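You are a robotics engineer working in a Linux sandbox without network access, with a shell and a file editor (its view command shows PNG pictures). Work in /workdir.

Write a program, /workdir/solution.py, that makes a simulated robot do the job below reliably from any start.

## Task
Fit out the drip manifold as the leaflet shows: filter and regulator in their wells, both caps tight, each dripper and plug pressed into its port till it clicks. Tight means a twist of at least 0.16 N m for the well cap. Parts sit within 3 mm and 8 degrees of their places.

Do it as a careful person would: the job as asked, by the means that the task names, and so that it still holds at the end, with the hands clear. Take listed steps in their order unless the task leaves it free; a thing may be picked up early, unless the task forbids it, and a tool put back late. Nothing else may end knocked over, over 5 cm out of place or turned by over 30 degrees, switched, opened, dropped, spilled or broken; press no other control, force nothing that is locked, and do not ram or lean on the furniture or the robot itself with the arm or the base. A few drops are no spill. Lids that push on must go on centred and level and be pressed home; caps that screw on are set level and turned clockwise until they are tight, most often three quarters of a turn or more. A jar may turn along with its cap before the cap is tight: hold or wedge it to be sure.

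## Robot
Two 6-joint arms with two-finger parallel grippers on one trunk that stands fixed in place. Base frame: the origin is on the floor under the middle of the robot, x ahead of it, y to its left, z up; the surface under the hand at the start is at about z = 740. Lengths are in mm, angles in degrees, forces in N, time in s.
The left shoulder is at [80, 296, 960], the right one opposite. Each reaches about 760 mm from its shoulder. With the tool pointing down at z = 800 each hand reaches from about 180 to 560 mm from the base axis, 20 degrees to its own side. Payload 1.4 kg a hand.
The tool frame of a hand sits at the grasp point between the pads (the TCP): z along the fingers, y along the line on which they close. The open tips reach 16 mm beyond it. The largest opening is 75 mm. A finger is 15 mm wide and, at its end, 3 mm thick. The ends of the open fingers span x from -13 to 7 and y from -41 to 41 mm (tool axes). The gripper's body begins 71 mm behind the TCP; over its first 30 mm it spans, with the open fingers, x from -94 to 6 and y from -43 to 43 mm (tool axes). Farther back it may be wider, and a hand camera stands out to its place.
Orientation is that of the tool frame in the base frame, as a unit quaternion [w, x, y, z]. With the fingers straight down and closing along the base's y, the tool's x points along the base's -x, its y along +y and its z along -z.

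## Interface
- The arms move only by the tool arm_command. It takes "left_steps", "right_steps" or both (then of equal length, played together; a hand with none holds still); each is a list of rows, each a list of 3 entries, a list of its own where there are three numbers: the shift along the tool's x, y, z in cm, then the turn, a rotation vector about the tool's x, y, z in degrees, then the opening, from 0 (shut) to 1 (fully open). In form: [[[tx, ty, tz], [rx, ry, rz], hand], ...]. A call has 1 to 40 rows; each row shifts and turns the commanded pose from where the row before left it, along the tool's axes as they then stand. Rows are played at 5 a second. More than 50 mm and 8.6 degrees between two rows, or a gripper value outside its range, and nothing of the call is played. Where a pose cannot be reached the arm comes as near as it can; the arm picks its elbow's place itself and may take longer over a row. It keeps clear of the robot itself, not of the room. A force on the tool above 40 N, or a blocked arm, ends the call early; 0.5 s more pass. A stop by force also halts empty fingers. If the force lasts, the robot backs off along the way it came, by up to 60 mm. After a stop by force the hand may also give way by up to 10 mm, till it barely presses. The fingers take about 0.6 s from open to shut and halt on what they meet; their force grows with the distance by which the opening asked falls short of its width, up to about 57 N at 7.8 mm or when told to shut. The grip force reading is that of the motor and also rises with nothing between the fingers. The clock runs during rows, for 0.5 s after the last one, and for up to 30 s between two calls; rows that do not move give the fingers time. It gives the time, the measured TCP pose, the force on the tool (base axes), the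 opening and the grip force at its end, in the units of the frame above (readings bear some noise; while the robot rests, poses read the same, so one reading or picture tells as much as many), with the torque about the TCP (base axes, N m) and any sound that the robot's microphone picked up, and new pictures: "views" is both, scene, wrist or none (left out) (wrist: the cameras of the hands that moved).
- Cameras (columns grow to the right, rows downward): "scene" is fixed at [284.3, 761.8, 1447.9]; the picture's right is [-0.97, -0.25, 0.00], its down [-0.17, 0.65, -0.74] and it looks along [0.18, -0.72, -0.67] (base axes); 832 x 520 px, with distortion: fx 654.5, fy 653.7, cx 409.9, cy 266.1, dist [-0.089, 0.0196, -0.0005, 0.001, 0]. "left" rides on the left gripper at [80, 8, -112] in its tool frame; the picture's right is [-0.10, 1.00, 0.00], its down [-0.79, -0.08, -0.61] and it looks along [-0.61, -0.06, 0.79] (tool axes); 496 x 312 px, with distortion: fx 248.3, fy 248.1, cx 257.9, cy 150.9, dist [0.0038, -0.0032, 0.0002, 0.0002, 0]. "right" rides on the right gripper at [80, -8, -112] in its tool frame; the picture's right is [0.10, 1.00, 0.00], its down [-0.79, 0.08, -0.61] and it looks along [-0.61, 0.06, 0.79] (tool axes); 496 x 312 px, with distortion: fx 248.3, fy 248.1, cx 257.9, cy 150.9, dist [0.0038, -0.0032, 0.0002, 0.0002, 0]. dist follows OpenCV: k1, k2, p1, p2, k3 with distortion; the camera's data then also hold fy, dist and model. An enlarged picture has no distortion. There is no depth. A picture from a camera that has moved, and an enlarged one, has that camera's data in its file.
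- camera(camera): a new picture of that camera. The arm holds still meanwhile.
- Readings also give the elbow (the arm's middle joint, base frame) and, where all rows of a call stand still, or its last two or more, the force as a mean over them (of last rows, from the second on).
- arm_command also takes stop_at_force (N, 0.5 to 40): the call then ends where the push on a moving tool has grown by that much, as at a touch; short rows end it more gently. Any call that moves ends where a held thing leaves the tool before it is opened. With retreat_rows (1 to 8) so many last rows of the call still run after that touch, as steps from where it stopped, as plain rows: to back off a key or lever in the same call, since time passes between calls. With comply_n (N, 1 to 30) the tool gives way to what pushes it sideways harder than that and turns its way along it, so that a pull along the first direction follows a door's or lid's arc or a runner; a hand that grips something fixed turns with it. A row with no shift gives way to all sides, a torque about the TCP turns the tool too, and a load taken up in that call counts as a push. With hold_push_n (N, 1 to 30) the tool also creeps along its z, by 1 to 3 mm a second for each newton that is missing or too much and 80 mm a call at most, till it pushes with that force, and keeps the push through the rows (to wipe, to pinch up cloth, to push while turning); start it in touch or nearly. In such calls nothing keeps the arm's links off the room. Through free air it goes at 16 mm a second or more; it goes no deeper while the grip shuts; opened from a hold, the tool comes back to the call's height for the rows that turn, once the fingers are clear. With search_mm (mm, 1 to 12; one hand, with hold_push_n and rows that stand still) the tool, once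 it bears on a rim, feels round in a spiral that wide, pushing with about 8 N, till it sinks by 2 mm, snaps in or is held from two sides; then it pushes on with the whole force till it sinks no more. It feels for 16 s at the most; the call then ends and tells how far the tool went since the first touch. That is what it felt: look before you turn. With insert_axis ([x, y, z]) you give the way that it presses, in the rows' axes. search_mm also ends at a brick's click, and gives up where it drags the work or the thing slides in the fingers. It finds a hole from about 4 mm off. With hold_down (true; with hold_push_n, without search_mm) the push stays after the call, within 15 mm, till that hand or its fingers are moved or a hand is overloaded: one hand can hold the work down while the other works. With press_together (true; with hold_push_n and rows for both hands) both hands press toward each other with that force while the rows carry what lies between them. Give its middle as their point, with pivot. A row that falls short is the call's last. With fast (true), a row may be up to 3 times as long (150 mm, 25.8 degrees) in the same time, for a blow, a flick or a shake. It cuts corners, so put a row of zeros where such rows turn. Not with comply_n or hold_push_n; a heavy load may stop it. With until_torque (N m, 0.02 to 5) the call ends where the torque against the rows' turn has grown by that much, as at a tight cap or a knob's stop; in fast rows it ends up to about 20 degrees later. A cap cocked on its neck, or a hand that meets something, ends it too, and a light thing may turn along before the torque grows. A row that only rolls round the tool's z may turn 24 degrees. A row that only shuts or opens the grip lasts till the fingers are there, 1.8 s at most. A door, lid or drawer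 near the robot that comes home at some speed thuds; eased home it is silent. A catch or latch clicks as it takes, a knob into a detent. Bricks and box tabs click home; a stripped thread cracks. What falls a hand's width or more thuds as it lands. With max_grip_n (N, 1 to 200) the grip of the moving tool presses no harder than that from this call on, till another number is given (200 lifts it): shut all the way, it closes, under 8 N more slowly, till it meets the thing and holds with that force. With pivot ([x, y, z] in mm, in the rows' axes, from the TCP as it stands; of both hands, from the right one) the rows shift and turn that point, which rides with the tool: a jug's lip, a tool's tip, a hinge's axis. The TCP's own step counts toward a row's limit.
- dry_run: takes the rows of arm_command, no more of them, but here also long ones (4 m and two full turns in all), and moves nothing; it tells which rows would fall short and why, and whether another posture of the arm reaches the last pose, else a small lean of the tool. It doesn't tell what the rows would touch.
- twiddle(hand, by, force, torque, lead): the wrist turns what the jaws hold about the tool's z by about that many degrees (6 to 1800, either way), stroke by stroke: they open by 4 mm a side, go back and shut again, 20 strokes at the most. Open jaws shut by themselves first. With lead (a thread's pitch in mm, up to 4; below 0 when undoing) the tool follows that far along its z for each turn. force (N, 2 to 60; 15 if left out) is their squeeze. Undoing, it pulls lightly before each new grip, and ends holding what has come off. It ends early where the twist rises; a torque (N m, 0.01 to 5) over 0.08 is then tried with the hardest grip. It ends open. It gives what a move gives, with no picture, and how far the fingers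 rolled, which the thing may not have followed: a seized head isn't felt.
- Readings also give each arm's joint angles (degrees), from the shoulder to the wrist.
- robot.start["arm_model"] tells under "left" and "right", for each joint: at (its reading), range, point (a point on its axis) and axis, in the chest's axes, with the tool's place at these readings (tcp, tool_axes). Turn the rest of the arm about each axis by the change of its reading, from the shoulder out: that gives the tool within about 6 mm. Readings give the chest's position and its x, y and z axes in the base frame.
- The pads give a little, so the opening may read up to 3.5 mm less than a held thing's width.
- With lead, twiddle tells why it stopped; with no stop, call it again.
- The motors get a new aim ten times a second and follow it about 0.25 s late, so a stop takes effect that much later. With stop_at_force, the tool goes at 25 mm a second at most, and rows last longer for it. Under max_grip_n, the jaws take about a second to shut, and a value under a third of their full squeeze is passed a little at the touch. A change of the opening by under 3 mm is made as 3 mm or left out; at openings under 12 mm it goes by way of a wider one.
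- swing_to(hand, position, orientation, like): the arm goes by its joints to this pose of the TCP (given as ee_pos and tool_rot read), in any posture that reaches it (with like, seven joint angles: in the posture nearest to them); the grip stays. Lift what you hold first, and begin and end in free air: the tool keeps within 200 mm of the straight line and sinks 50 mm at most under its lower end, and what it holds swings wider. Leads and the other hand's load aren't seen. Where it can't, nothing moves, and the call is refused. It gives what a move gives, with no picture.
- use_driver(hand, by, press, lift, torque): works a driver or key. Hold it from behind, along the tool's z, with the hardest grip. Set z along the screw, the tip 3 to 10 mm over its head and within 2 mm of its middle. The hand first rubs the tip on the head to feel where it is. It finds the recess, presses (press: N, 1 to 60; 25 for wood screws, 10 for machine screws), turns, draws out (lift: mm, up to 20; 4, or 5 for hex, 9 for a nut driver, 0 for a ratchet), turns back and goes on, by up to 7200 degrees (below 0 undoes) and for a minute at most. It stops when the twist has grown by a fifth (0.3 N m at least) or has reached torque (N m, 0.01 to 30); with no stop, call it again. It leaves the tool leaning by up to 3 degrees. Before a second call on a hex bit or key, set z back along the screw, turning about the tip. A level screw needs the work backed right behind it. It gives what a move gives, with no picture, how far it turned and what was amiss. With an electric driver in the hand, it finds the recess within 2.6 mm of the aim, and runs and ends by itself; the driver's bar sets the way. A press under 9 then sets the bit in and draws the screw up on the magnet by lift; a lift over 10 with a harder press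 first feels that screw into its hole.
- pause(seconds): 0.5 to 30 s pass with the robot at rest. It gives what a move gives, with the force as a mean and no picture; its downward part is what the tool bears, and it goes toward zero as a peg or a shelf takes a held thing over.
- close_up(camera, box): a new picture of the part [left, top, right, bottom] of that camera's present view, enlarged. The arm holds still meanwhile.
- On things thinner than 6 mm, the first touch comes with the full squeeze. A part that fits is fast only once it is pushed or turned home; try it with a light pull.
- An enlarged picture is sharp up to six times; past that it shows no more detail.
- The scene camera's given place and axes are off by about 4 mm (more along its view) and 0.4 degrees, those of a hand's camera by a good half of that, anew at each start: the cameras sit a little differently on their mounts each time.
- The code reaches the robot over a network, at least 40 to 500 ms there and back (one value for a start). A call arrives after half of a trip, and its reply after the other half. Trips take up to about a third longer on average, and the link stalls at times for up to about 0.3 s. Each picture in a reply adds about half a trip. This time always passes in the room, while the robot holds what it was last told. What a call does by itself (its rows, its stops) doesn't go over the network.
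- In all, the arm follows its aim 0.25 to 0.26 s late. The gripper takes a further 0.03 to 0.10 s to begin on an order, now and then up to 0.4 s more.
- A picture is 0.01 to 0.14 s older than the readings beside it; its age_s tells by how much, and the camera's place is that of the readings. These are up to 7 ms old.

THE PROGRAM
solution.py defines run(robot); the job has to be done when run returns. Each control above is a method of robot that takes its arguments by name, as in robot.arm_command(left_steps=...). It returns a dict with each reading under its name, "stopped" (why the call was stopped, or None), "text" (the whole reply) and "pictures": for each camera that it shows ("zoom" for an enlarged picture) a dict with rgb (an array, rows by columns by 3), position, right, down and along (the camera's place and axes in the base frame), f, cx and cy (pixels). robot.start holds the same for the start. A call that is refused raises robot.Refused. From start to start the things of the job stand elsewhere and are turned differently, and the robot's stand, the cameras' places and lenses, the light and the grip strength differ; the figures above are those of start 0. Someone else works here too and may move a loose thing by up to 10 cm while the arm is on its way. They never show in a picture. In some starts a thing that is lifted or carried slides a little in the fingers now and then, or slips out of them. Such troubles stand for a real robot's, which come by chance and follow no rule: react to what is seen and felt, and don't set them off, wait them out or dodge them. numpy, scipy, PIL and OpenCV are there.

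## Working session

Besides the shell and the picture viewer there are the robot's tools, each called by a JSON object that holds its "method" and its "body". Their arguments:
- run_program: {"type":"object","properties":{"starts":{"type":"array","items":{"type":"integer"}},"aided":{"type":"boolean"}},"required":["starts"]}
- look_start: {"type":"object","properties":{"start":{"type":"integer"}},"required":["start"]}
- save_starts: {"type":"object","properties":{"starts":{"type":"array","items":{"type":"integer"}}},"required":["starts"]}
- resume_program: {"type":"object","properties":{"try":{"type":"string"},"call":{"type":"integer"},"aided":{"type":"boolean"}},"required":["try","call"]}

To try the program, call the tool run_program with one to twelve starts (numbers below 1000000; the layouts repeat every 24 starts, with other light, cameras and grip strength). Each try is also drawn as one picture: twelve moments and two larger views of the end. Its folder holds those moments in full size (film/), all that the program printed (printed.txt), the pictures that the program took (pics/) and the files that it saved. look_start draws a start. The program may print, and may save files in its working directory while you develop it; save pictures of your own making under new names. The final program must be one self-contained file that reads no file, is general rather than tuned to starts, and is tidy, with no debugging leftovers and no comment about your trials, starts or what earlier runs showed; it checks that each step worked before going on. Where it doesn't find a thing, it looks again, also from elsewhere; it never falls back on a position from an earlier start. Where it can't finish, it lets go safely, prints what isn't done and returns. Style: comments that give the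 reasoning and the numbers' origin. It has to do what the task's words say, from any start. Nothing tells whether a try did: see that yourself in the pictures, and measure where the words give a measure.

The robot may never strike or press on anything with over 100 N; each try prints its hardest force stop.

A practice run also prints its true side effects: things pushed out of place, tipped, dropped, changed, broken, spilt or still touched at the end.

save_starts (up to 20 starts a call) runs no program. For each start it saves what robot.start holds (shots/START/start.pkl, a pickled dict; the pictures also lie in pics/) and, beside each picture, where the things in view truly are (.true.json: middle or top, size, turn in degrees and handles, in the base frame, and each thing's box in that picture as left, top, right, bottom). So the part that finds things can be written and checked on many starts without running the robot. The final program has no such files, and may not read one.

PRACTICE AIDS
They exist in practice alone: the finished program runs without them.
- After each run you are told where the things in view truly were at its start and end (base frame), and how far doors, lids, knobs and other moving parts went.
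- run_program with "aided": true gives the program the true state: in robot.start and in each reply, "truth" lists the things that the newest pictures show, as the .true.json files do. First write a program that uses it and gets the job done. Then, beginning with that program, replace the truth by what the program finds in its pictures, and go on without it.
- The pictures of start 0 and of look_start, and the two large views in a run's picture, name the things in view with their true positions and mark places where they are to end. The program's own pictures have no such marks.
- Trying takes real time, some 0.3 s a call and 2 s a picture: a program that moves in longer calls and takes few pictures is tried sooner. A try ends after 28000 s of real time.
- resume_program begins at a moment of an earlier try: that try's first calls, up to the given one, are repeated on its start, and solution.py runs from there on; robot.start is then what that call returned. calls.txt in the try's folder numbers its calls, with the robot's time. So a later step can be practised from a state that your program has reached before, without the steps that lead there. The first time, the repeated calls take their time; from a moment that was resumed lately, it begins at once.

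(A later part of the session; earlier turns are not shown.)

```bash
cd /workdir && cat src/0*.py src/10_geometry.py src/20_solids.py src/30_things.py 2>/dev/null
```

```text
import cv2
import numpy as np
from scipy.optimize import least_squares
from scipy.spatial import ConvexHull
from scipy.spatial.transform import Rotation


# --------------------------------------------------------------------------------------
# Geometry. Poses are 4 x 4 matrices, lengths mm, angles degrees.
# --------------------------------------------------------------------------------------

UP = np.array([0.0, 0.0, 1.0])


def rot(x=0.0, y=0.0, z=0.0):
    """Rotation matrix of a rotation vector."""
    return cv2.Rodrigues(np.radians([x, y, z]))[0]


def rotvec(matrix):
    return np.degrees(Rotation.from_matrix(matrix[:3, :3]).as_rotvec())


def pose(position=(0, 0, 0), rotation=np.eye(3)):
    out = np.eye(4)
    out[:3, :3], out[:3, 3] = rotation, position
    return out


def inv(frame):
    return pose(-frame[:3, :3].T @ frame[:3, 3], frame[:3, :3].T)


def apply(frame, points):
    return np.asarray(points, float) @ frame[:3, :3].T + frame[:3, 3]


def about(point, rotation):
    """The motion that turns about a point."""
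    return pose(point - rotation @ point, rotation)


def raised(frame, height):
    return pose(height * UP) @ frame


def norm(vectors):
    return np.linalg.norm(vectors, axis=-1)


def unit(vectors):
    return vectors / np.maximum(norm(vectors), 1e-9)[..., None]


def heading(vector):
    return np.degrees(np.arctan2(vector[1], vector[0]))


def angle(a, b):
    return np.degrees(np.arccos(np.clip(unit(a) @ unit(b), -1, 1)))


def align(a, b):
    """The smallest rotation that takes direction a to direction b."""
    axis = np.cross(a, b)
    if norm(axis) < 1e-9:
        axis = np.cross(a, [0.6, 0.8, 0.0])
    return rot(*(unit(axis) * angle(a, b)))


def blend(a, b, share):
    """The pose that share of the straight way from a to b."""
    turn = rotvec(b[:3, :3] @ a[:3, :3].T)
    return pose(a[:3, 3] + share * (b[:3, 3] - a[:3, 3]), rot(*(share * turn)) @ a[:3, :3])


def cube(middle, half):
    """The corners of a box."""
    return middle + (2 * np.indices((2, 2, 2)).reshape(3, -1).T - 1) * half


def pointing(yaw, lean):
    """A tool's rotation: fingers down, then leant toward a heading with the camera on the low side."""
    return rot(z=yaw) @ rot(y=180 - lean)


# --------------------------------------------------------------------------------------
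# Solids. Each can be hit by rays (to draw it and to tell what it hides) and can list
# points on the edges that it shows to an eye.
# --------------------------------------------------------------------------------------

class Lathe:
    """A solid of revolution about z. The profile runs from the foot's middle round the
    outside to the top's middle as (radius, height, paint of the band that ends there)."""

    def __init__(self, profile, place=np.eye(4)):
        self.place = place
        self.r, self.z = np.array([p[:2] for p in profile], float).T
        self.paint = np.array([p[2] for p in profile[1:]])

    def hit(self, eye, rays):
        """Distance along each ray to the surface (inf for a miss), and the paint there."""
        r0, z0, dr, dz = self.r[:-1], self.z[:-1], np.diff(self.r), np.diff(self.z)
        flat = dz == 0
        slope = dr / np.where(flat, 1, dz)
        at_eye, rise = r0 + slope * (eye[2] - z0), rays[:, 2:] + 1e-12
        across, toward = (rays[:, :2] ** 2).sum(1)[:, None], (rays[:, :2] @ eye[:2])[:, None]
        a, b = across - (slope * rise) ** 2, toward - at_eye * slope * rise
        c = eye[:2] @ eye[:2] - at_eye ** 2
        best = np.full(a.shape, np.inf)
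        with np.errstate(invalid="ignore", divide="ignore"):
            root = np.sqrt(b * b - a * c)
            for sign in (1, -1):
                t = np.where(flat, (z0 - eye[2]) / rise, (sign * root - b) / a)
                radius = np.sqrt(eye[:2] @ eye[:2] + 2 * t * toward + t * t * across)
                along = np.where(flat, (radius - r0) / dr, (eye[2] + t * rise - z0) / dz)
                best = np.where((along >= 0) & (along <= 1) & (t > 0) & (t < best), t, best)
        return best.min(1), self.paint[best.argmin(1)]

    def edges(self, eye, gap):
        """Points and tangents, a gap apart, on the rims and the outline."""
        points, tangents = [], []
        for r, z in zip(self.r[1:-1], self.z[1:-1]):
            turn = np.linspace(0, 2 * np.pi, max(6, int(2 * np.pi * r / gap)), endpoint=False)
            cos, sin = np.cos(turn), np.sin(turn)
            points.append(np.c_[r * cos, r * sin, np.full(len(turn), z)])
            tangents.append(np.c_[-sin, cos, 0 * turn])
        for r0, z0, dr, dz in zip(self.r, self.z, np.diff(self.r), np.diff(self.z)):
            cos = (r0 + dr / dz * (eye[2] - z0)) / max(norm(eye[:2]), 1e-6) if dz else 2
            count = int(round(abs(dz) / gap))
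            if abs(cos) < 1 and count:
                share = (np.arange(count)[:, None] + 0.5) / count
                for side in (1, -1):
                    out = rot(z=heading(eye) + side * np.degrees(np.arccos(cos)))[:, 0]
                    points.append((r0 + share * dr) * out + (z0 + share * dz) * UP)
                    tangents.append(np.tile(unit(dr * out + dz * UP), (count, 1)))
        return np.vstack(points), np.vstack(tangents)

    def bounds(self):
        """Middle and half sizes of the box round it."""
        return (UP * (self.z.min() + self.z.max()) / 2,
                np.array([self.r.max(), self.r.max(), np.ptp(self.z) / 2]))

    def distance(self, points):
        """Distance to the cylinder round it, below zero inside."""
        middle, half = self.bounds()
        return box_distance(np.c_[norm(points[:, :2]), points[:, 2] - middle[2]], half[1:])


class Slab:
    """A box between two corners, its edges rounded by a radius."""

    def __init__(self, low, high, paint, rounding=0.0):
        self.place = pose(np.add(low, high) / 2)
        self.half, self.paint, self.rounding = np.subtract(high, low) / 2, paint, rounding

    def _cross(self, eye, rays, half):
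        ends = (np.array([-half, half])[:, None] - eye) / (rays + 1e-12)
        near, far = ends.min(0).max(1), ends.max(0).min(1)
        return np.where((near <= far) & (near > 0), near, np.inf)

    def hit(self, eye, rays):
        return self._cross(eye, rays, self.half - 0.3 * self.rounding), np.full(len(rays), self.paint)

    def edges(self, eye, gap):
        core, points, tangents = self.half - self.rounding, [], []
        for axis in range(3):
            count = int(round(core[axis] / gap))
            for signs in ((1, 1), (1, -1), (-1, 1), (-1, -1)):
                line = np.tile(np.insert(np.array(signs, float), axis, 0), (count, 1))
                line[:, axis] = (2 * np.arange(count) + 1) / max(count, 1) - 1
                points.append(line * core)
                tangents.append(np.tile(np.eye(3)[axis], (count, 1)))
        points, tangents = np.vstack(points), np.vstack(tangents)
        if not self.rounding:
            return points, tangents
        # A rounded edge shows only as outline: where it bulges away from both of its faces.
        out = unit(np.cross(tangents, points - eye))
        out *= np.sign((out * points).sum(1))[:, None]
        shown = (out * points >= -1e-9).all(1)
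        return (points + self.rounding * out)[shown], tangents[shown]

    def bounds(self):
        return np.zeros(3), self.half

    def distance(self, points):
        return box_distance(points, self.half)


class Hull:
    """The convex solid round some corners."""

    def __init__(self, corners, paint):
        self.place, self.paint, self.hull = np.eye(4), paint, ConvexHull(corners)
        self.normals, self.offsets = self.hull.equations[:, :3], self.hull.equations[:, 3]

    def hit(self, eye, rays):
        slope = rays @ self.normals.T + 1e-12
        t = -(self.normals @ eye + self.offsets) / slope
        near, far = np.where(slope < 0, t, 0).max(1), np.where(slope > 0, t, np.inf).min(1)
        return np.where(near <= far, near, np.inf), np.full(len(rays), self.paint)

    def edges(self, eye, gap):
        """The outline: where a face turned to the eye meets one turned away."""
        facing = self.normals @ eye + self.offsets > 0
        points, tangents = [np.zeros((0, 3))], [np.zeros((0, 3))]
        for face, corner in np.argwhere(facing[:, None] & ~facing[self.hull.neighbors]):
            a, b = self.hull.points[np.delete(self.hull.simplices[face], corner)]
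            count = max(1, int(norm(b - a) / gap))
            points.append(a + (np.arange(count)[:, None] + 0.5) / count * (b - a))
            tangents.append(np.tile(unit(b - a), (count, 1)))
        return np.vstack(points), np.vstack(tangents)

    def bounds(self):
        low, high = self.hull.min_bound, self.hull.max_bound
        return (low + high) / 2, (high - low) / 2

    def distance(self, points):
        return (points @ self.normals.T + self.offsets).max(1)


def box_distance(points, half):
    beyond = np.abs(points) - half
    return norm(np.maximum(beyond, 0)) + np.minimum(beyond.max(1), 0)


class Body:
    """Solids at their poses in a common frame."""

    def __init__(self, solids=(), place=np.eye(4)):
        self.pieces = [(solid, place @ solid.place) for solid in solids]

    def __add__(self, other):
        both = Body()
        both.pieces = self.pieces + other.pieces
        return both

    def moved(self, motion):
        there = Body()
        there.pieces = [(solid, motion @ place) for solid, place in self.pieces]
        return there

    def hit(self, eye, rays):
        depth, paint = np.full(len(rays), np.inf), np.full(len(rays), -1)
        for solid, place in self.pieces:
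            middle, half = solid.bounds()
            to_middle = apply(place, middle) - eye
            near = np.flatnonzero(to_middle @ to_middle - (rays @ to_middle) ** 2 < half @ half)
            if len(near):
                t, colour = solid.hit(apply(inv(place), eye), rays[near] @ place[:3, :3])
                nearer = t < depth[near]
                depth[near[nearer]], paint[near[nearer]] = t[nearer], colour[nearer]
        return depth, paint

    def hides(self, eye, points):
        return self.hit(eye, unit(points - eye))[0] < norm(points - eye) - 0.3

    def edges(self, eye, gap):
        """The edge points that the body itself doesn't hide, with their tangents."""
        points, tangents = [], []
        for solid, place in self.pieces:
            p, t = solid.edges(apply(inv(place), eye), gap)
            points.append(apply(place, p))
            tangents.append(t @ place[:3, :3].T)
        points, tangents = np.vstack(points), np.vstack(tangents)
        shown = ~self.hides(eye, points)
        return points[shown], tangents[shown]

    def distance(self, points, up_to):
        """Each point's distance from the body, where it is less than its own limit."""
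        least = np.ones(len(points)) * up_to
        for solid, place in self.pieces:
            middle, half = solid.bounds()
            beyond = abs(points - apply(place, middle)) - abs(place[:3, :3]) @ half
            near = np.flatnonzero((beyond[:, 2] < least) & (beyond[:, 1] < least) & (beyond[:, 0] < least))
            least[near] = np.minimum(least[near], solid.distance(apply(inv(place), points[near])))
        return least


# --------------------------------------------------------------------------------------
# The things of the job. Their sizes are measured from enlarged pictures.
# --------------------------------------------------------------------------------------

# A colour is taken relative to the bench's, which cancels the light and the camera's cast,
# as (log of brightness, red - green, green - blue), the last two as shares of the sum.
# Each paint has a mean and a spread; brightness spreads widely because of shading.
BENCH, BOARD, LABEL, BLOCK, DARK, SIDE, BLACK, WHITE, MESH, TEAL, YELLOW, RED, GREEN, BLUE = range(14)
PAINT_MEAN, PAINT_SPREAD = np.array([
    [(0.00, 0.000, 0.000), (0.30, 0.010, 0.012)],
    [(-0.20, 0.086, 0.050), (0.35, 0.016, 0.016)],
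    [(0.33, -0.003, -0.026), (0.25, 0.012, 0.012)],
    [(0.10, 0.039, 0.052), (0.35, 0.012, 0.014)],
    [(-0.70, -0.022, -0.055), (0.30, 0.016, 0.020)],
    [(-1.00, -0.018, -0.050), (0.35, 0.020, 0.024)],
    [(-1.50, -0.012, -0.035), (0.50, 0.025, 0.030)],
    [(0.25, -0.010, -0.032), (0.35, 0.010, 0.011)],
    [(-0.45, -0.020, -0.050), (0.40, 0.014, 0.016)],
    [(-0.35, -0.210, -0.075), (0.45, 0.050, 0.025)],
    [(-0.05, 0.067, 0.250), (0.45, 0.025, 0.055)],
    [(-0.45, 0.270, 0.000), (0.45, 0.075, 0.025)],
    [(-0.45, -0.200, 0.138), (0.45, 0.060, 0.045)],
    [(-0.35, -0.087, -0.230), (0.45, 0.028, 0.055)]], np.float32).transpose(1, 0, 2)
# Paints that differ only in brightness can't be told apart by colour and stand in for each other.
ALIKE = np.array([BENCH, BOARD, WHITE, BLOCK, DARK, DARK, DARK, WHITE, DARK, TEAL, YELLOW, RED, GREEN, BLUE, BENCH])

BENCH_Z = 740.0


class Kind:
    """A kind of part. Its frame has the origin at its foot and z up when it is fitted.
    The fingers take it on the round band between two heights."""

    def __init__(self, name, count, paint, profile, band, tilts):
        self.name, self.count, self.paint, self.solid, self.band = name, count, paint, Lathe(profile), band
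        self.radius, self.height = self.solid.r.max(), self.solid.z.max()
        self.middle = UP * self.height / 2
        self.tilts = tilts          # of its axis from upright, in the ways it can rest

    def at(self, place):
        return Body([self.solid], place)

    def resting(self, spot, yaw, tilt):
        """Its pose on a level surface, with its middle over a spot of that surface."""
        sin, cos = np.sin(np.radians(tilt)), np.cos(np.radians(tilt))
        height = (self.solid.r * sin - (self.solid.z - self.height / 2) * cos).max()
        return pose(spot + height * UP, rot(z=yaw) @ rot(y=tilt)) @ pose(-self.middle)


def painted(paint, *corners):
    return [(radius, height, paint) for radius, height in corners]


BARB = (0, 0), (1.9, 0), (3.1, 2), (3.1, 4), (2.5, 4), (2.5, 10)


def dripper(colour, paint):
    profile = (painted(BLACK, *BARB, (11, 10), (11, 14))
               + painted(paint, (11, 23), (9, 25), (2.5, 25), (2.5, 27.6), (3.1, 28), (2, 31), (0, 31)))
    return Kind(colour + " dripper", 2, paint, profile, (10, 23), (90, 49, 134))


RED_DRIPPER, GREEN_DRIPPER, BLUE_DRIPPER = dripper("red", RED), dripper("green", GREEN), dripper("blue", BLUE)
PLUG = Kind("plug", 2, WHITE, painted(WHITE, *BARB, (9.3, 10), (9.3, 23.8), (8, 25), (0, 25)), (10, 24), (90, 54, 180))
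FILTER = Kind("filter", 1, WHITE, painted(WHITE, (0, 0), (12, 0), (12, 4), (11.4, 4)) + painted(MESH, (11.4, 41))
              + painted(WHITE, (12, 41), (12, 55), (0, 55)), (0, 55), (0, 90, 180))
REGULATOR = Kind("regulator", 1, TEAL, painted(TEAL, (0, 0), (10, 0), (10, 5), (8.5, 8), (8.5, 28), (10, 31), (10, 55),
                                            (0, 55)), (31, 55), (0, 90, 180))
CAP = Kind("cap", 2, YELLOW, painted(YELLOW, (0, 29), (18, 29), (18, 0), (21.3, 0), (21.3, 31), (20.5, 32), (0, 32)),
           (0, 31), (0, 90, 180))

# The manifold's frame lies on the bench under the middle of its board, with y toward the inlet.
BOARD_TOP, BODY_TOP, PORT_TOP, SHOULDER_TOP, WELL_TOP = 12.0, 35.8, 49.4, 53.2, 65.3
FILTER_WELL, REGULATOR_WELL = (0, 118), (0, 45)
NEAR_PORTS, FAR_PORTS = ([(x, -20 - 44 * i) for i in range(4)] for x in (-26, 26))


def manifold_solids():
    def label(x, y, length):
        return Slab((x - 6.6, y - length / 2, BOARD_TOP - 1.5), (x + 6.6, y + length / 2, BOARD_TOP + 0.1), LABEL)

    solids = [Slab((-71.7, -179.5, -1), (71.7, 179.5, BOARD_TOP), BOARD, 1.5),
              Slab((-41.3, -173.3, BOARD_TOP - 2), (41.3, 1.3, BODY_TOP), DARK, 4)]
    for x, y in NEAR_PORTS + FAR_PORTS:
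        port = (painted(SIDE, (0, BODY_TOP), (8.85, BODY_TOP), (8.85, PORT_TOP))
                + painted(DARK, (4, PORT_TOP), (3.4, PORT_TOP - 1)) + painted(BLACK, (3.4, 37), (0, 37)))
        solids += [Lathe(port, pose((x, y, 0))), label(56 * np.sign(x), y, 38.1)]
    for (x, y), bore in ((FILTER_WELL, 12.65), (REGULATOR_WELL, 10.65)):
        well = (painted(SIDE, (0, BOARD_TOP), (20.9, BOARD_TOP), (20.9, SHOULDER_TOP))
                + [(16.5, SHOULDER_TOP, DARK), (16.5, WELL_TOP, SIDE), (bore, WELL_TOP, DARK)]
                + painted(BLACK, (bore, 25), (0, 25)))
        solids += [Lathe(well, pose((x, y, 0))), label(-42, y, 50.1)]
    return solids


MANIFOLD = manifold_solids()
# The feed pipe and its brass inlet are known less exactly, so they are not used for measuring.
PIPE = [Lathe(painted(paint, (0, start), (radius, start), (radius, end), (0, end)), pose((0, 0, 26), rot(x=-90)))
        for paint, radius, start, end in ((DARK, 10, 0, 158), (YELLOW, 15, 158, 176))]
BLOCK_TOP = 18.0
DRIPPER_BLOCK = [Slab((-88, -44, 0), (88, 44, BLOCK_TOP), BLOCK)]
# The leaflet is an A3 card that leans back by 30 degrees on a flat foot; its frame is at its lower edge.
LEAFLET = [Hull([rot(y=30) @ (x, y, z) + UP for x in (0, 2) for y in (-210, 210) for z in (0, 297)], LABEL),
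           Slab((2, -210, 0), (175, 210, 1), LABEL)]
```

```bash
cd /workdir && cat src/40_vision.py src/45_finding.py
```

```text
# --------------------------------------------------------------------------------------
# Vision: a model is laid on a picture first by its colours, then exactly by its edges.
# --------------------------------------------------------------------------------------

def camera_pose(picture):
    u, _, v = np.linalg.svd(np.c_[picture["right"], picture["down"], picture["along"]])
    return pose(picture["position"], u @ v)


def colour_features(rgb):
    total = rgb.sum(-1) + 0.15      # the constant keeps the grain in black from reading as colour
    return np.stack([np.log(total / 3), (rgb[..., 0] - rgb[..., 1]) / total,
                     (rgb[..., 1] - rgb[..., 2]) / total], -1)


class View:
    """A picture without distortion, the pose of its camera and what stands in front of it."""

    def __init__(self, picture, place, bench_colour, cover=Body()):
        self.rgb = cv2.GaussianBlur((picture["rgb"] / bench_colour).astype(np.float32), (0, 0), 0.7)
        self.f, self.centre = picture["f"], np.array([picture["cx"], picture["cy"]])
        self.size = np.array(self.rgb.shape[1::-1])
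        self.place, self.cover, self._chances = place, cover, None

    @property
    def eye(self):
        return self.place[:3, 3]

    @property
    def chances(self):
        """For each pixel, the chance of each paint."""
        if self._chances is None:
            off = (colour_features(self.rgb)[:, :, None] - PAINT_MEAN) / PAINT_SPREAD
            like = (1 + (off * off).sum(-1) / 8) ** -5.5
            for group in (ALIKE[:-1] == DARK, ALIKE[:-1] == WHITE):
                like[..., group] = like[..., group].max(-1, keepdims=True)
            total = like[..., np.unique(ALIKE)].sum(-1, keepdims=True)
            self._chances = like / (total + 2e-3)       # the constant is "none of them"
        return self._chances

    def project(self, points):
        local = apply(inv(self.place), points)
        return self.centre + self.f * local[..., :2] / np.maximum(local[..., 2:], 1.0)

    def rays(self, pixels):
        return unit(np.c_[(pixels - self.centre) / self.f, np.ones(len(pixels))]) @ self.place[:3, :3].T

    def scale(self, point):
        """Pixels to the millimetre at a point."""
        return self.f / np.maximum(apply(inv(self.place), point)[..., 2], 1.0)

    def shows(self, points, margin=3):
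        pixels = self.project(points)
        inside = ((pixels > margin) & (pixels < self.size - 1 - margin)).all(1)
        return inside & ~self.cover.hides(np.zeros(3), apply(inv(self.place), points))

    def grid(self, stride):
        u, v = np.meshgrid(np.arange(0, self.size[0], stride), np.arange(0, self.size[1], stride))
        return np.c_[u.ravel(), v.ravel()], u.shape

    def sample(self, image, pixels):
        return cv2.remap(image, pixels.astype(np.float32), None, cv2.INTER_LINEAR,
                         borderMode=cv2.BORDER_REPLICATE)


class Freedom:
    """How far a body may be from where it is thought to be: spreads along the base's axes
    and about them through a pivot. A fit's unknowns are multiples of these."""

    def __init__(self, pivot, shift, turn):
        self.pivot, self.spread = np.array(pivot), np.r_[np.ones(3) * shift, np.ones(3) * turn]

    def motion(self, amounts):
        step = amounts * self.spread
        return pose(step[:3]) @ about(self.pivot, rot(*step[3:]))


def fit_colours(view, body, freedom, others=Body()):
    """The motion that best lays a large body's paints on the picture: a seeded random search
    that narrows round its best draws."""
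    pixels, shape = view.grid(view.size[0] // 120)
    rays = view.rays(pixels)
    depth, paint = body.hit(view.eye, rays)
    on = np.isfinite(depth)
    # A band of bench round the outline keeps the body from shrinking into a patch of its colour.
    near = cv2.erode(np.where(on, depth, 1e6).reshape(shape).astype(np.float32), np.ones((5, 5))).ravel()
    depth, paint = np.where(on, depth, near), np.where(on, paint, BENCH)
    covered = np.isfinite(view.cover.hit(np.zeros(3), rays @ view.place[:3, :3])[0])
    use = np.flatnonzero((depth < 1e5) & ~covered & (others.hit(view.eye, rays)[0] > depth))
    if len(use) < 30:
        return np.eye(4)
    random = np.random.default_rng(0)
    use = random.permutation(use)[:700]
    points, paint = view.eye + depth[use, None] * rays[use], paint[use]
    covered = cv2.resize(covered.reshape(shape).astype(np.uint8), tuple(view.size)) > 0
    gains = np.pad(np.where(covered[..., None], 0.5, view.chances), ((1, 1), (1, 1), (0, 0)), constant_values=0.5)
    mean, scatter = np.zeros(6), np.eye(6)
    for blur in np.geomspace(6, 1, 12):
        soft = cv2.blur(gains, (2 * int(blur) + 1,) * 2)
        draws = random.multivariate_normal(mean, scatter, 300)
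        at = view.project(np.array([apply(freedom.motion(draw), points) for draw in draws]))
        at = np.clip(at + 1.5, 0, view.size + 1).astype(int)
        score = soft[at[..., 1], at[..., 0], paint].mean(1) - 0.002 * (draws ** 2).sum(1)
        best = draws[np.argsort(-score)[:30]]
        mean, scatter = best.mean(0), (best - mean).T @ (best - mean) / len(best)
    return freedom.motion(mean)


def edge_model(view, body, others, gap):
    """The body's edge points that the picture shows, their tangents, and the change of colour
    to be expected across each (zero where the same paint lies on both sides)."""
    points, tangents = body.edges(view.eye, gap)
    shown = view.shows(points) & ~others.hides(view.eye, points)
    points, tangents = points[shown], tangents[shown]
    pixels, normals = edge_normals(view, points, tangents)
    whole = body + others + view.cover.moved(view.place)
    ahead, behind = (np.maximum(whole.hit(view.eye, view.rays(pixels + side * normals))[1], BENCH)
                     for side in (1.5, -1.5))
    return points, tangents, (PAINT_MEAN[ahead] - PAINT_MEAN[behind]) * EDGE_WEIGHTS


# Shading changes brightness but not hue, so a step in hue counts for more.
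EDGE_WEIGHTS = np.array([1.0, 7.0, 7.0], np.float32)


def edge_normals(view, points, tangents):
    pixels = view.project(points)
    along = unit(view.project(points + 0.05 * tangents) - pixels)
    return pixels, np.c_[-along[:, 1], along[:, 0]]


def find_edges(view, pixels, normals, change, reach):
    """How far along each normal the picture has the expected edge, and how clear it is (0 to 1)."""
    steps, rows = np.arange(-np.ceil(reach) - 2.5, np.ceil(reach) + 2.6, 0.5), np.arange(len(pixels))
    line, along = pixels[:, None] + steps[:, None] * normals[:, None], normals[:, None, ::-1] * [1, -1]
    rgb = np.mean([view.sample(view.rgb, line + aside * along) for aside in (-1.5, 0, 1.5)], axis=0)
    features = colour_features(rgb) * EDGE_WEIGHTS
    seen = features[:, 6:] - features[:, :-6]
    known = norm(change)[:, None] > 0
    agree = (unit(seen) * unit(change)[:, None]).sum(-1)
    clear = np.where(known, norm(seen) * np.maximum(agree, 0) ** 2, 0.6 * norm(seen))
    clear = clear / (clear + np.maximum(0.12, 0.3 * norm(change))[:, None])
    # The edge itself lies where the plain colour changes fastest.
    slope = norm(rgb[:, 2:] - rgb[:, :-2])
    before, here, after = slope[:, 1:-3], slope[:, 2:-2], slope[:, 3:-1]
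    steps = steps[3:-3]
    clear = clear * ((here >= before) & (here > after))
    best = (clear * np.exp(-0.7 * (steps / reach) ** 2)).argmax(1)
    bend = np.minimum((before - 2 * here + after)[rows, best], -1e-9)
    return steps[best] + np.clip(0.25 * (before - after)[rows, best] / bend, -0.3, 0.3), clear[rows, best]


def fit_edges(views, body, freedom, others=Body(), reach=2.0, gap=1.5, start=np.eye(4)):
    """Move a body till its edges lie on those of the pictures, seeking them up to `reach` mm
    off. Gives the motion and the share of its edges between two paints that were found."""
    amounts = np.r_[apply(start, freedom.pivot) - freedom.pivot, rotvec(start)] / freedom.spread
    bodies, found, expected = body if isinstance(body, list) else [body] * len(views), 0, 0
    for step, share in enumerate((1, 1, 0.7, 0.5, 0.35, 0.25, 0.15, 0.15)):
        motion = freedom.motion(amounts)
        if step in (0, 3, 6):
            models = [edge_model(view, each.moved(motion), others, gap) for view, each in zip(views, bodies)]
            back = inv(motion)
        matrix, pull, found, expected = np.eye(6), -amounts, 0, 0
        for view, (points, tangents, change) in zip(views, models):
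            if len(points) < 5:
                continue
            points, tangents = apply(motion @ back, points), tangents @ (motion @ back)[:3, :3].T
            pixels, normals = edge_normals(view, points, tangents)
            scale = np.median(view.scale(points))
            span = max(2.0, share * reach * scale)
            off, clear = find_edges(view, pixels, normals, change, span)
            rest = apply(inv(motion), points)
            slopes = np.stack([((view.project(apply(freedom.motion(amounts + 1e-3 * e), rest)) - pixels)
                                * normals).sum(1) / 1e-3 for e in np.eye(6)], 1)
            weight = clear ** 2 / (1 + (off / (0.4 * span)) ** 2) ** 2
            matrix, pull = matrix + slopes.T @ (weight[:, None] * slopes), pull + slopes.T @ (weight * off)
            strong = norm(change) > 0.35
            found += (strong & (clear > 0.3) & (abs(off) < max(1.0, 0.35 * scale))).sum()
            expected += strong.sum()
        amounts = amounts + np.linalg.solve(matrix, pull)
    return freedom.motion(amounts), found / (expected + 10)


def on_level(view, pixels, level):
    """Where the rays through some pixels meet a level."""
    rays = view.rays(pixels)
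    return view.eye + rays * (level - view.eye[2]) / np.minimum(rays[:, 2:], -1e-3)


def even_out(view, known):
    """Lamps of different colour, glare and shadows tint the bench as much as white plastic differs
    from it. So divide the picture by the colour that the bare bench has within 70 mm."""
    pixels = view.grid(view.size[0] // 60)[0]
    points, colours = on_level(view, pixels, BENCH_Z), view.rgb[pixels[:, 1], pixels[:, 0]]
    bare = (abs(colour_features(colours)) < (0.7, 0.025, 0.04)).all(1) & view.shows(points) & ~known.hides(view.eye, points)
    nodes = (np.mgrid[:5, :8][::-1].reshape(2, -1).T + 0.5) * view.size / (8, 5)
    around = [colours[bare & (norm(points - node) < 70)] for node in on_level(view, nodes, BENCH_Z)]
    tint = [np.median(np.vstack([each, np.ones((8, 3))]), axis=0) for each in around]
    view.rgb /= cv2.resize(np.float32(tint).reshape(5, 8, 3), tuple(view.size))
    return view


def patches(view, paint, level, known=Body()):
    """The patches of a paint that no known thing accounts for, as points on a level,
    each with the area (mm2) that it shows to the camera."""
    mask = (view.chances[..., paint] > 0.5).astype(np.uint8)
    pixels = np.argwhere(mask)[:, ::-1]
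    points = on_level(view, pixels, level)
    mask[pixels[:, 1], pixels[:, 0]] = view.shows(points) & np.isinf(known.hit(view.eye, view.rays(pixels))[0])
    count, labels, stats, _ = cv2.connectedComponentsWithStats(cv2.morphologyEx(mask, cv2.MORPH_OPEN, np.ones((4, 4))))
    labels = labels[pixels[:, 1], pixels[:, 0]]
    found = [points[labels == i] for i in range(1, count) if stats[i, cv2.CC_STAT_AREA] > 8]
    return sorted(((patch, (view.scale(patch) ** -2.0).sum()) for patch in found), key=lambda pair: -pair[1])


def match_part(view, kind, places, others, within):
    """Slide each of some poses of a part over the picture to where its colours fit best.
    Gives (score, pose, ray to its middle there), best first. A perfect fit scores 1, a bare bench 0."""
    middle = apply(places[0], kind.middle)
    stride = max(1, int(view.scale(middle) * 0.9))
    half = int((0.5 * np.hypot(kind.height, 2 * kind.radius) + 4) * view.scale(middle) / stride)
    window = stride * np.mgrid[-half:half + 1, -half:half + 1][::-1].reshape(2, -1).T
    pixels, shape = view.grid(stride)
    depth, behind = (others + view.cover.moved(view.place)).hit(view.eye, view.rays(pixels))
    open_to_view = (depth > norm(middle - view.eye) - kind.radius / 2).reshape(shape)
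    # A colour that a known thing would show there anyway tells nothing.
    votes = {paint: ((2 * view.chances[::stride, ::stride, paint] - 1) * open_to_view
                     * (ALIKE[behind] != ALIKE[paint]).reshape(shape)).astype(np.float32)
             for paint in set(kind.solid.paint)}
    matches, too_far = [], (norm(pixels - view.project(middle)) > within * view.scale(middle)).reshape(shape)
    for place in places:
        paints = kind.at(place).hit(view.eye, view.rays(view.project(apply(place, kind.middle)) + window))[1]
        paints = paints.reshape(2 * half + 1, -1)
        around = (cv2.dilate((paints >= 0).astype(np.uint8), np.ones((7, 7))) > 0) & (paints < 0)
        score = -cv2.filter2D(np.maximum(votes[kind.paint], 0), -1, around.astype(np.float32))
        for paint, vote in votes.items():
            score += cv2.filter2D(vote, -1, (paints == paint).astype(np.float32), borderType=cv2.BORDER_CONSTANT)
        score[too_far] = -1e6
        matches.append((score.max(), (paints >= 0).sum(), place, view.rays(pixels[[score.argmax()]])[0]))
    matches.sort(key=lambda match: -match[0])
    return [(0.5 + 0.5 * score / matches[0][1], place, ray) for score, _, place, ray in matches]


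def fit_resting_part(view, kind, near, others):
    """The pose of a part that rests near a point, on the bench or on one of the other things,
    with the quality of the fit."""
    places = [kind.resting(np.r_[near[:2], BENCH_Z], yaw, tilt)
              for tilt in kind.tilts for yaw in (range(0, 360, 15) if tilt % 180 else [0])]
    tried, fits = [], [(0, None, 0.0)]
    for score, place, ray in match_part(view, kind, places, others, 0.7 * kind.height):
        if len(tried) == 4 or score < 0.3:
            break
        if any(angle(place[:3, 2], axis) < 25 for axis in tried):
            continue
        tried.append(place[:3, 2])
        old = apply(place, kind.middle)
        for level in (0, BOARD_TOP, BLOCK_TOP, BODY_TOP):
            middle = view.eye + ray * (old[2] + level - view.eye[2]) / min(ray[2], -1e-3)
            if level and abs(middle[2] - others.hit(middle, -UP[None])[0][0] - BENCH_Z - level) > 2:
                continue
            start = pose(middle - old) @ place
            motion, quality = fit_edges([view], kind.at(start), Freedom(middle, (4, 4, 0.7), (0.3, 0.3, 8)), others, gap=1)
            fits.append((score + quality, motion @ start, quality))
    return max(fits, key=lambda fit: fit[0])[1:]
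```

```bash
cd /workdir && cat src/50_kinematics.py src/55_arm.py src/60_workplace.py
```

```text
# --------------------------------------------------------------------------------------
# The robot's build, from its arm model and from pictures. The six joints are counted as:
# yaw (anticlockwise from ahead), shoulder, elbow, wrist pitch, wrist swing (0 in the arm's
# plane) and roll.
# --------------------------------------------------------------------------------------

OUTWARD = {"left": 1, "right": -1}
LINKS = np.array([(0, 0, 0), (20, 0, 0), (0, 0, 264), (-60, 0, 245), (0, 0, 74), (0, 0, 0)], float)
AXES = np.array([(0, 0, 1), (0, 1, 0), (0, 1, 0), (0, 1, 0), (-1, 0, 0), (0, 0, 1)], float)
WRIST_TO_TOOL = np.array([44.0, 0.0, 166.3])
# A few degrees inside the joints' ranges. The elbow stays 14 degrees short of straight,
# where the force readings would go wild, and the arm stays ahead of the shoulders.
LOWEST, HIGHEST = np.array([(-100, -70, 28, -85, -85, -116), (100, 110, 168, 87, 85, 116)], float)


def shoulder(side):
    return np.array([60.0, 300.0 * OUTWARD[side], 960.0])


def forward(side, joints):
    """The poses of the six links and of the tool."""
    frames = [pose(shoulder(side))]
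    for link, axis, turn in zip(LINKS, AXES, joints):
        frames.append(frames[-1] @ pose(link, rot(*(axis * turn))))
    return np.array(frames[1:] + [frames[-1] @ pose(WRIST_TO_TOOL)])


def inverse(side, tools):
    """The joint angles for one tool pose or many, elbow up; NaN where it is out of reach."""
    x, y, z, position = np.moveaxis(tools[..., :3, :], -1, 0)
    wrist = position - tools[..., :3, :3] @ WRIST_TO_TOOL - shoulder(side)
    ahead = unit(wrist * [1, 1, 0])
    pitch = np.arctan2(-(z * ahead).sum(-1), -z[..., 2])
    swing = np.arcsin(np.clip((z * np.cross(UP, ahead)).sum(-1), -1, 1))
    unrolled = np.sin(pitch)[..., None] * UP - np.cos(pitch)[..., None] * ahead
    roll = np.arctan2(-(y * unrolled).sum(-1), (x * unrolled).sum(-1))
    _, offset, upper, fore, last, _ = norm(LINKS)
    out, up = norm(wrist[..., :2]) - offset + last * np.sin(pitch), wrist[..., 2] + last * np.cos(pitch)
    span = np.hypot(out, up)
    with np.errstate(invalid="ignore"):
        lean = np.arctan2(out, up) - np.arccos((upper ** 2 + span ** 2 - fore ** 2) / (2 * upper * span))
        bend = np.arccos((span ** 2 - upper ** 2 - fore ** 2) / (2 * upper * fore))
    elbow = bend - np.arctan2(LINKS[3, 0], LINKS[3, 2])
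    return np.degrees(np.stack([np.arctan2(wrist[..., 1], wrist[..., 0]), lean, elbow,
                                np.pi + pitch - lean - elbow, swing, roll], -1))


def jacobian(side, joints):
    """The tool's shift (mm) and turn (degrees) for one degree of each joint."""
    frames = forward(side, joints)
    axes = np.einsum("nij,nj->ni", frames[:6, :3, :3], AXES)
    return np.c_[np.radians(np.cross(axes, frames[6, :3, 3] - frames[:6, :3, 3])), axes].T


# Cross-sections of a finger: z, then x from and to on its pad, then x and height of its back.
FINGER = np.array([(14, -4.6, 5.9, 7.0, 2.4), (0, -16.8, 6, 4.9, 6.1), (-30, -35.7, 3.3, 8.3, 12.2),
                   (-48, -52.5, 5.3, 6.1, 22.6), (-71, -62, 6, 6, 25)])


def finger_corners(width):
    """By finger, section and corner, in the tool frame."""
    one = np.array([[(low, 0, z), (high, 0, z), (back, thick, z), (low, 0.7 * thick, z)]
                    for z, low, high, back, thick in FINGER]) + (0, width / 2, 0)
    return np.array([one, one * [1, -1, 1]])


def fingers(width, pieces=4):
    return Body([Hull(finger[i:i + 2].reshape(-1, 3), SIDE) for finger in finger_corners(width) for i in range(pieces)])


GRIPPER_RAIL = Body([Slab((-94, -66, -100), (8, 66, -62), SIDE)])
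STAND = Body([Slab((-100, -455, 800), (165, 455, 896), DARK)])


def hand_balls(side, width):
    """Balls (x, y, z, radius) in the tool frame that cover the hand. They include the room that
    each piece needs, which grows from the fingertips back because the wrist's angle is unsure."""
    corners, balls = finger_corners(width), []
    for z in (14, 9, 4, -2, -9, -17, -26, -37, -48, -60):
        at = np.interp(-z, -FINGER[:, 0], range(len(FINGER)))
        section = corners[:, int(at)] + at % 1 * (corners[:, int(at) + 1] - corners[:, int(at)])
        for share in np.linspace(0, 1, 2 + (14 - z) // 14):
            points = (share * section[:, [0, 3]] + (1 - share) * section[:, [1, 2]]).reshape(-1, 3)
            balls += [(*point, (14 - z) / 25) for point in points]
    balls += [(x, y, -86, 18) for x in np.linspace(-82, -6, 5) for y in np.linspace(-34, 34, 4)]
    balls += [(-44, 0, z, 38) for z in (-115, -140, -166)]
    return np.array(balls + [(x, 8 * OUTWARD[side], -126, 14) for x in (15, 40, 62)] + [(88, 9 * OUTWARD[side], -122, 24)])


def arm_balls(side, tools, joints, hand):
    """The middles and radii of balls that cover the arm beyond its elbow, for each of some poses."""
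    yaw, lean, pitch = np.radians([joints[:, 0], joints[:, 1], joints[:, 1:4].sum(1)])[..., None]
    ahead = np.c_[np.cos(yaw), np.sin(yaw), 0 * yaw]
    wrist = tools[:, :3, 3] - tools[:, :3, :3] @ WRIST_TO_TOOL
    elbow = shoulder(side) + LINKS[1, 0] * ahead + LINKS[2, 2] * (np.sin(lean) * ahead + np.cos(lean) * UP)
    knuckle = wrist - LINKS[4, 2] * (np.sin(pitch) * ahead + np.cos(pitch) * UP)
    motor = wrist + 68 * (np.sin(pitch) * UP - np.cos(pitch) * ahead)
    links = np.stack([motor] + [elbow + share * (knuckle - elbow) for share in np.linspace(0, 1, 5)], 1)
    middles = np.einsum("nij,kj->nki", tools[:, :3, :3], hand[:, :3]) + tools[:, None, :3, 3]
    return np.concatenate([middles, links], 1), np.r_[hand[:, 3], np.full(6, 55)]


# --------------------------------------------------------------------------------------
# An arm. Its joints are springs with dry friction, and their readings are a little off.
# --------------------------------------------------------------------------------------

class Setback(Exception):
    """A step didn't work out; it may when it is tried afresh."""


STIFFNESS = np.radians([80, 80, 80, 10, 10, 10])        # N m a degree, from pressing on the bench
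FRICTION = np.array([0.4, 1.3, 1.2, 0.95, 0.95, 0.9])   # degrees by which a joint trails its command
PLAY = np.array([0.2, 0.1, 0.1, 0.1, 0.1, 0.1])         # degrees by which a link trails its reading
MASSES = np.array([0.0, 0.65, 1.15, 0.7, 0.6, 0.4, 0.3])    # kg, lumped at the joints and the tool
SAG = np.array([0.0, 0.07, 0.07, 0.2, 0.0, 0.0])        # degrees that a link bends for each N m of weight


class Arm:
    """Joint angles and poses are the true ones unless they are called read or aimed."""

    def __init__(self, robot, side):
        self.robot, self.side = robot, side
        self.offsets, self.sag, self.slack = np.zeros(6), SAG, np.zeros(6)
        self.lags = np.array([-FRICTION, FRICTION])     # aim minus reading, going down and going up
        self.rising = np.ones(6, int)
        self._take(robot.start)
        self.aim, self.opening = self.tool, self.width
        self.mount = inv(self.tool) @ camera_pose(robot.start["pictures"][side])
        self.bench_colour = np.ones(3)
        self.held = self.grip = None                    # a part, and its pose in the tool frame

    def _take(self, reply):
        self.reply, self.width = reply, reply[self.side + "_width"]
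        yaw, lean, _, elbow, pitch, swing, roll = reply[self.side + "_joint angles"]
        sign = OUTWARD[self.side]
        read = np.array([-sign * yaw, lean, elbow, pitch, sign * (swing - 90), -sign * roll])
        # The angles come in tenths of a degree; the position reading is finer and sharpens them.
        slopes = jacobian(self.side, read)[:3]
        miss = reply[self.side + "_ee_pos"] - forward(self.side, read)[6, :3, 3]
        self.read = read + slopes.T @ np.linalg.solve(slopes @ slopes.T + 8 * np.eye(3), miss)

    def misreading(self, joints):
        """True angles minus read ones: a fixed offset, and the links' bending under their weight."""
        frames = forward(self.side, joints)
        levers = frames[None, :, :3, 3] - frames[:6, None, :3, 3]
        moments = np.cross(np.einsum("jk,jkx->jx", np.triu(np.tile(MASSES, (6, 1))), levers), -9.81e-3 * UP)
        return self.offsets + self.sag * np.einsum("ni,nij,nj->n", moments, frames[:6, :3, :3], AXES)

    @property
    def joints(self):
        return self.read + self.misreading(self.read) - self.slack

    @property
    def tool(self):
        return forward(self.side, self.joints)[6]

    def solve(self, tools):
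        """The joint angles for tool poses, and the degrees they have to spare (below 0: none)."""
        joints = inverse(self.side, tools)
        read = joints - self.offsets
        return joints, np.nan_to_num(np.minimum(read - LOWEST, HIGHEST - read).min(-1), nan=-90.0)

    def _rows_to(self, aim):
        """Rows from the present aim to a new one, each within 50 mm and 8.6 degrees."""
        start, whole = self.aim, inv(self.aim) @ aim
        count = int(max(norm(whole[:3, 3]) / 48, norm(rotvec(whole)) / 8.4)) + 1
        rows = []
        for i in range(count):
            goal = blend(start, aim, (i + 1) / count)
            step, self.aim = inv(self.aim) @ goal, goal
            rows.append([(step[:3, 3] / 10).tolist(), rotvec(step).tolist(), float(np.clip(self.opening / 75, 0, 1))])
        return rows

    def _play(self, rows, **options):
        for first in range(0, len(rows), 40):
            self._take(self.robot.arm_command(**{self.side + "_steps": rows[first:first + 40]}, **options))
            if self.reply["stopped"] or "out of reach" in self.reply["text"]:
                reason = self.reply["stopped"] or "out of reach"
                self.aim = forward(self.side, self.read)[6]
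                raise Setback(f"the {self.side} arm stopped: {reason}")

    def follow(self, path, push=None, fine=0.04):
        """Go through joint angles, one a row, each joint aimed ahead by what it trails.
        With a push (N, downward) the springs are wound up to give that force at the end."""
        before, was_rising, rows = self.read, self.rising, []
        last = self.joints
        for i, joints in enumerate(path):
            moves = abs(joints - last) > fine
            rising = np.where(moves, joints > last, self.rising)
            ahead = self.lags[rising, range(6)] - self.misreading(joints)
            if i == 0 and (rising != self.rising).any():
                rows += self._rows_to(forward(self.side, self.read + self.lags[rising, range(6)])[6])
            self.rising, last = rising, np.where(moves, joints, last)
            aimed = last + ahead + PLAY * (2 * rising - 1)
            if push is not None:
                aimed -= push[i] * np.degrees(jacobian(self.side, joints)[2]) / 1000 / STIFFNESS
            rows += self._rows_to(forward(self.side, aimed)[6])
        try:
            self._play(rows + self._rows_to(self.aim))
        finally:
            self.slack = np.clip(self.slack + self.read - before, -PLAY, PLAY)
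        if push is None:
            self._learn_lags(before)

    def _learn_lags(self, before):
        """In free air, what a joint now trails is its lag in the direction that it went."""
        surprise = inverse(self.side, self.aim) - self.read - self.lags[self.rising, range(6)]
        self.lags[self.rising, range(6)] += surprise
        # After a long way the change is one of weight, and holds for the other direction too.
        if abs(self.read - before).max() > 20:
            self.lags[1 - self.rising, range(6)] = self.lags[self.rising, range(6)] - 2 * FRICTION * (2 * self.rising - 1)

    def straight(self, goal, step=20.0):
        """The joint angles along the straight way to a pose, at most `step` mm or half as many degrees apart."""
        start = self.tool
        whole = inv(start) @ goal
        count = int(max(norm(whole[:3, 3]), 2.5 * norm(rotvec(whole))) / step) + 1
        path, spare = self.solve(np.array([blend(start, goal, (i + 1) / count) for i in range(count)]))
        if spare.min() < -2:
            raise Setback(f"the {self.side} arm can't reach there")
        return path

    def move(self, goal, step=20.0):
        self.follow(self.straight(goal, step))

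    def settle(self, goal, within=0.5):
        """Correct till the tool is that near to the goal."""
        for _ in range(7):
            miss = inv(self.tool) @ goal
            if norm(miss[:3, 3]) < within and norm(rotvec(miss)) < 1.5 * within:
                return
            self.move(goal, 8.0)

    def set_fingers(self, width, force=200):
        self.opening = width
        self._play(self._rows_to(self.aim) * 2, max_grip_n=force)

    def look(self, points=None):
        """A sharp picture of the hand camera's whole view, or of the part round some points."""
        picture = close_up(self.robot, self.side, self.tool @ self.mount, points)
        return View(picture, self.tool @ self.mount, self.bench_colour, self.cover(self.width))

    def cover(self, width):
        """What of the hand is in its camera's view, in the camera's frame."""
        return (fingers(width) + GRIPPER_RAIL).moved(inv(self.mount))


def close_up(robot, camera, place, points):
    lens = robot.start["pictures"][camera]
    size = np.array(lens["rgb"].shape[1::-1])
    low, span = np.zeros(2), size
    if points is not None:
        local = apply(inv(place), points)
        pixels = (lens["cx"], lens["cy"]) + lens["f"] * local[:, :2] / np.maximum(local[:, 2:], 1.0)
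        pixels = np.clip(pixels, 0, size)
        span = size * np.clip((np.ptp(pixels, axis=0) / size).max(), 1 / 5, 1)
        low = np.clip((pixels.min(0) + pixels.max(0) - span) / 2, 0, size - span)
    return robot.close_up(camera=camera, box=[int(edge) for edge in np.r_[low, low + span]])["pictures"]["zoom"]


# --------------------------------------------------------------------------------------
# The workplace: what is where, and how an arm gets about in it.
# --------------------------------------------------------------------------------------

class Part:
    def __init__(self, kind, place):
        self.kind, self.place, self.seat = kind, place, None

    @property
    def middle(self):
        return apply(self.place, self.kind.middle)


class Workplace:
    def __init__(self, robot):
        self.robot, self.arms = robot, [Arm(robot, side) for side in OUTWARD]
        self.manifold = self.block = self.leaflet = None
        self.parts = []

    def shift(self, motion):
        self.manifold, self.block, self.leaflet = (
            None if place is None else motion @ place for place in (self.manifold, self.block, self.leaflet))
        for part in self.parts:
            part.place = motion @ part.place

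    def things(self, but=()):
        """All that is known to stand on the bench."""
        body = STAND
        for solids, place in ((MANIFOLD, self.manifold), (PIPE, self.manifold), (DRIPPER_BLOCK, self.block),
                              (LEAFLET, self.leaflet)):
            if place is not None and solids not in but:
                body += Body(solids, place)
        held = [arm.held for arm in self.arms]
        return sum((part.kind.at(part.place) for part in self.parts if part not in [*but, *held]), body)

    def room(self, arm, tools, width, but=(), up_to=25.0):
        """The gap between the arm and all else at each of some tool poses; -99 where it can't reach."""
        joints, spare = arm.solve(tools)
        hand, gaps = hand_balls(arm.side, width), np.full(len(tools), -99.0)
        if arm.held is not None and arm.held not in but:
            kind = arm.held.kind
            hand = np.vstack([hand] + [(*apply(arm.grip, z * UP), kind.radius + 2) for z in (4, kind.height - 4)])
        middles, radii = arm_balls(arm.side, tools[spare >= 0], joints[spare >= 0], hand)
        free = np.minimum(middles[..., 2] - BENCH_Z, radii + up_to)
        free = self.things(but).distance(middles.reshape(-1, 3), free.ravel()).reshape(free.shape)
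        gaps[spare >= 0] = (free - radii).min(1)
        return gaps

    def travel(self, arm, goal):
        """Take an arm to some joint angles, over an arch as high as the things on the way call for."""
        for other in self.arms:
            if other is not arm and abs(other.read - parked(other)).max() > 15 and not np.array_equal(goal, parked(arm)):
                self.travel(other, parked(other))
        start = arm.joints
        if abs(goal - start).max() < 2.5 and np.array_equal(goal, parked(arm)):
            return
        for arch in (0, 8, 16, 28, 42):
            count = int(max(abs(goal - start).max(), 2 * arch) / 5) + 2
            share = (1 - np.cos(np.linspace(0, np.pi, count + 1)))[:, None] / 2
            path = start + share * (goal - start) - arch * np.sqrt(abs(np.sin(np.pi * share))) * np.eye(6)[1]
            path[1:-1] = np.clip(path[1:-1], LOWEST + arm.offsets + 0.1, HIGHEST + arm.offsets - 0.1)
            tools = np.array([forward(arm.side, joints)[6] for joints in path])
            gaps = self.room(arm, tools, arm.width)
            # Near its ends the way can't be clearer than the ends are.
            ends = np.maximum(gaps[[0, -1]], 0) - 1.5 + 0.15 * norm(tools[:, None, :3, 3] - tools[[0, -1], :3, 3])
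            if (gaps >= np.minimum(ends.min(1), 24))[1:-1].all():
                return arm.follow(path[1:])
        raise Setback(f"the {arm.side} arm finds no clear way")

    def viewpoints(self, arm, target, distance, steep=False):
        """Joint angles from which the hand's camera sees a point just beyond the fingertips, nearest first."""
        sight = unit(np.array([-0.42, 0.0, 0.9]))
        tools = np.array([pose(target, pointing(yaw, lean)) @ pose(-arm.mount[:3, 3] - distance * sight)
                          for yaw in range(-150, 151, 15) for lean in range(-30, 41, 10)])
        tools = tools[(self.room(arm, tools, 75) > 20) & (arm.solve(tools)[1] > 4)]
        joints = arm.solve(tools)[0]
        slant = np.degrees(np.arccos(-tools[:, 2, :3] @ sight))
        return list(joints[np.argsort(abs(joints - arm.joints).max(1) + 5 * steep * slant)])


def parked(arm):
    """Folded out to the side, clear of the other arm and of the scene camera's view."""
    return np.array([85.0 * OUTWARD[arm.side], -5, 105, 70, 0, 0])
```

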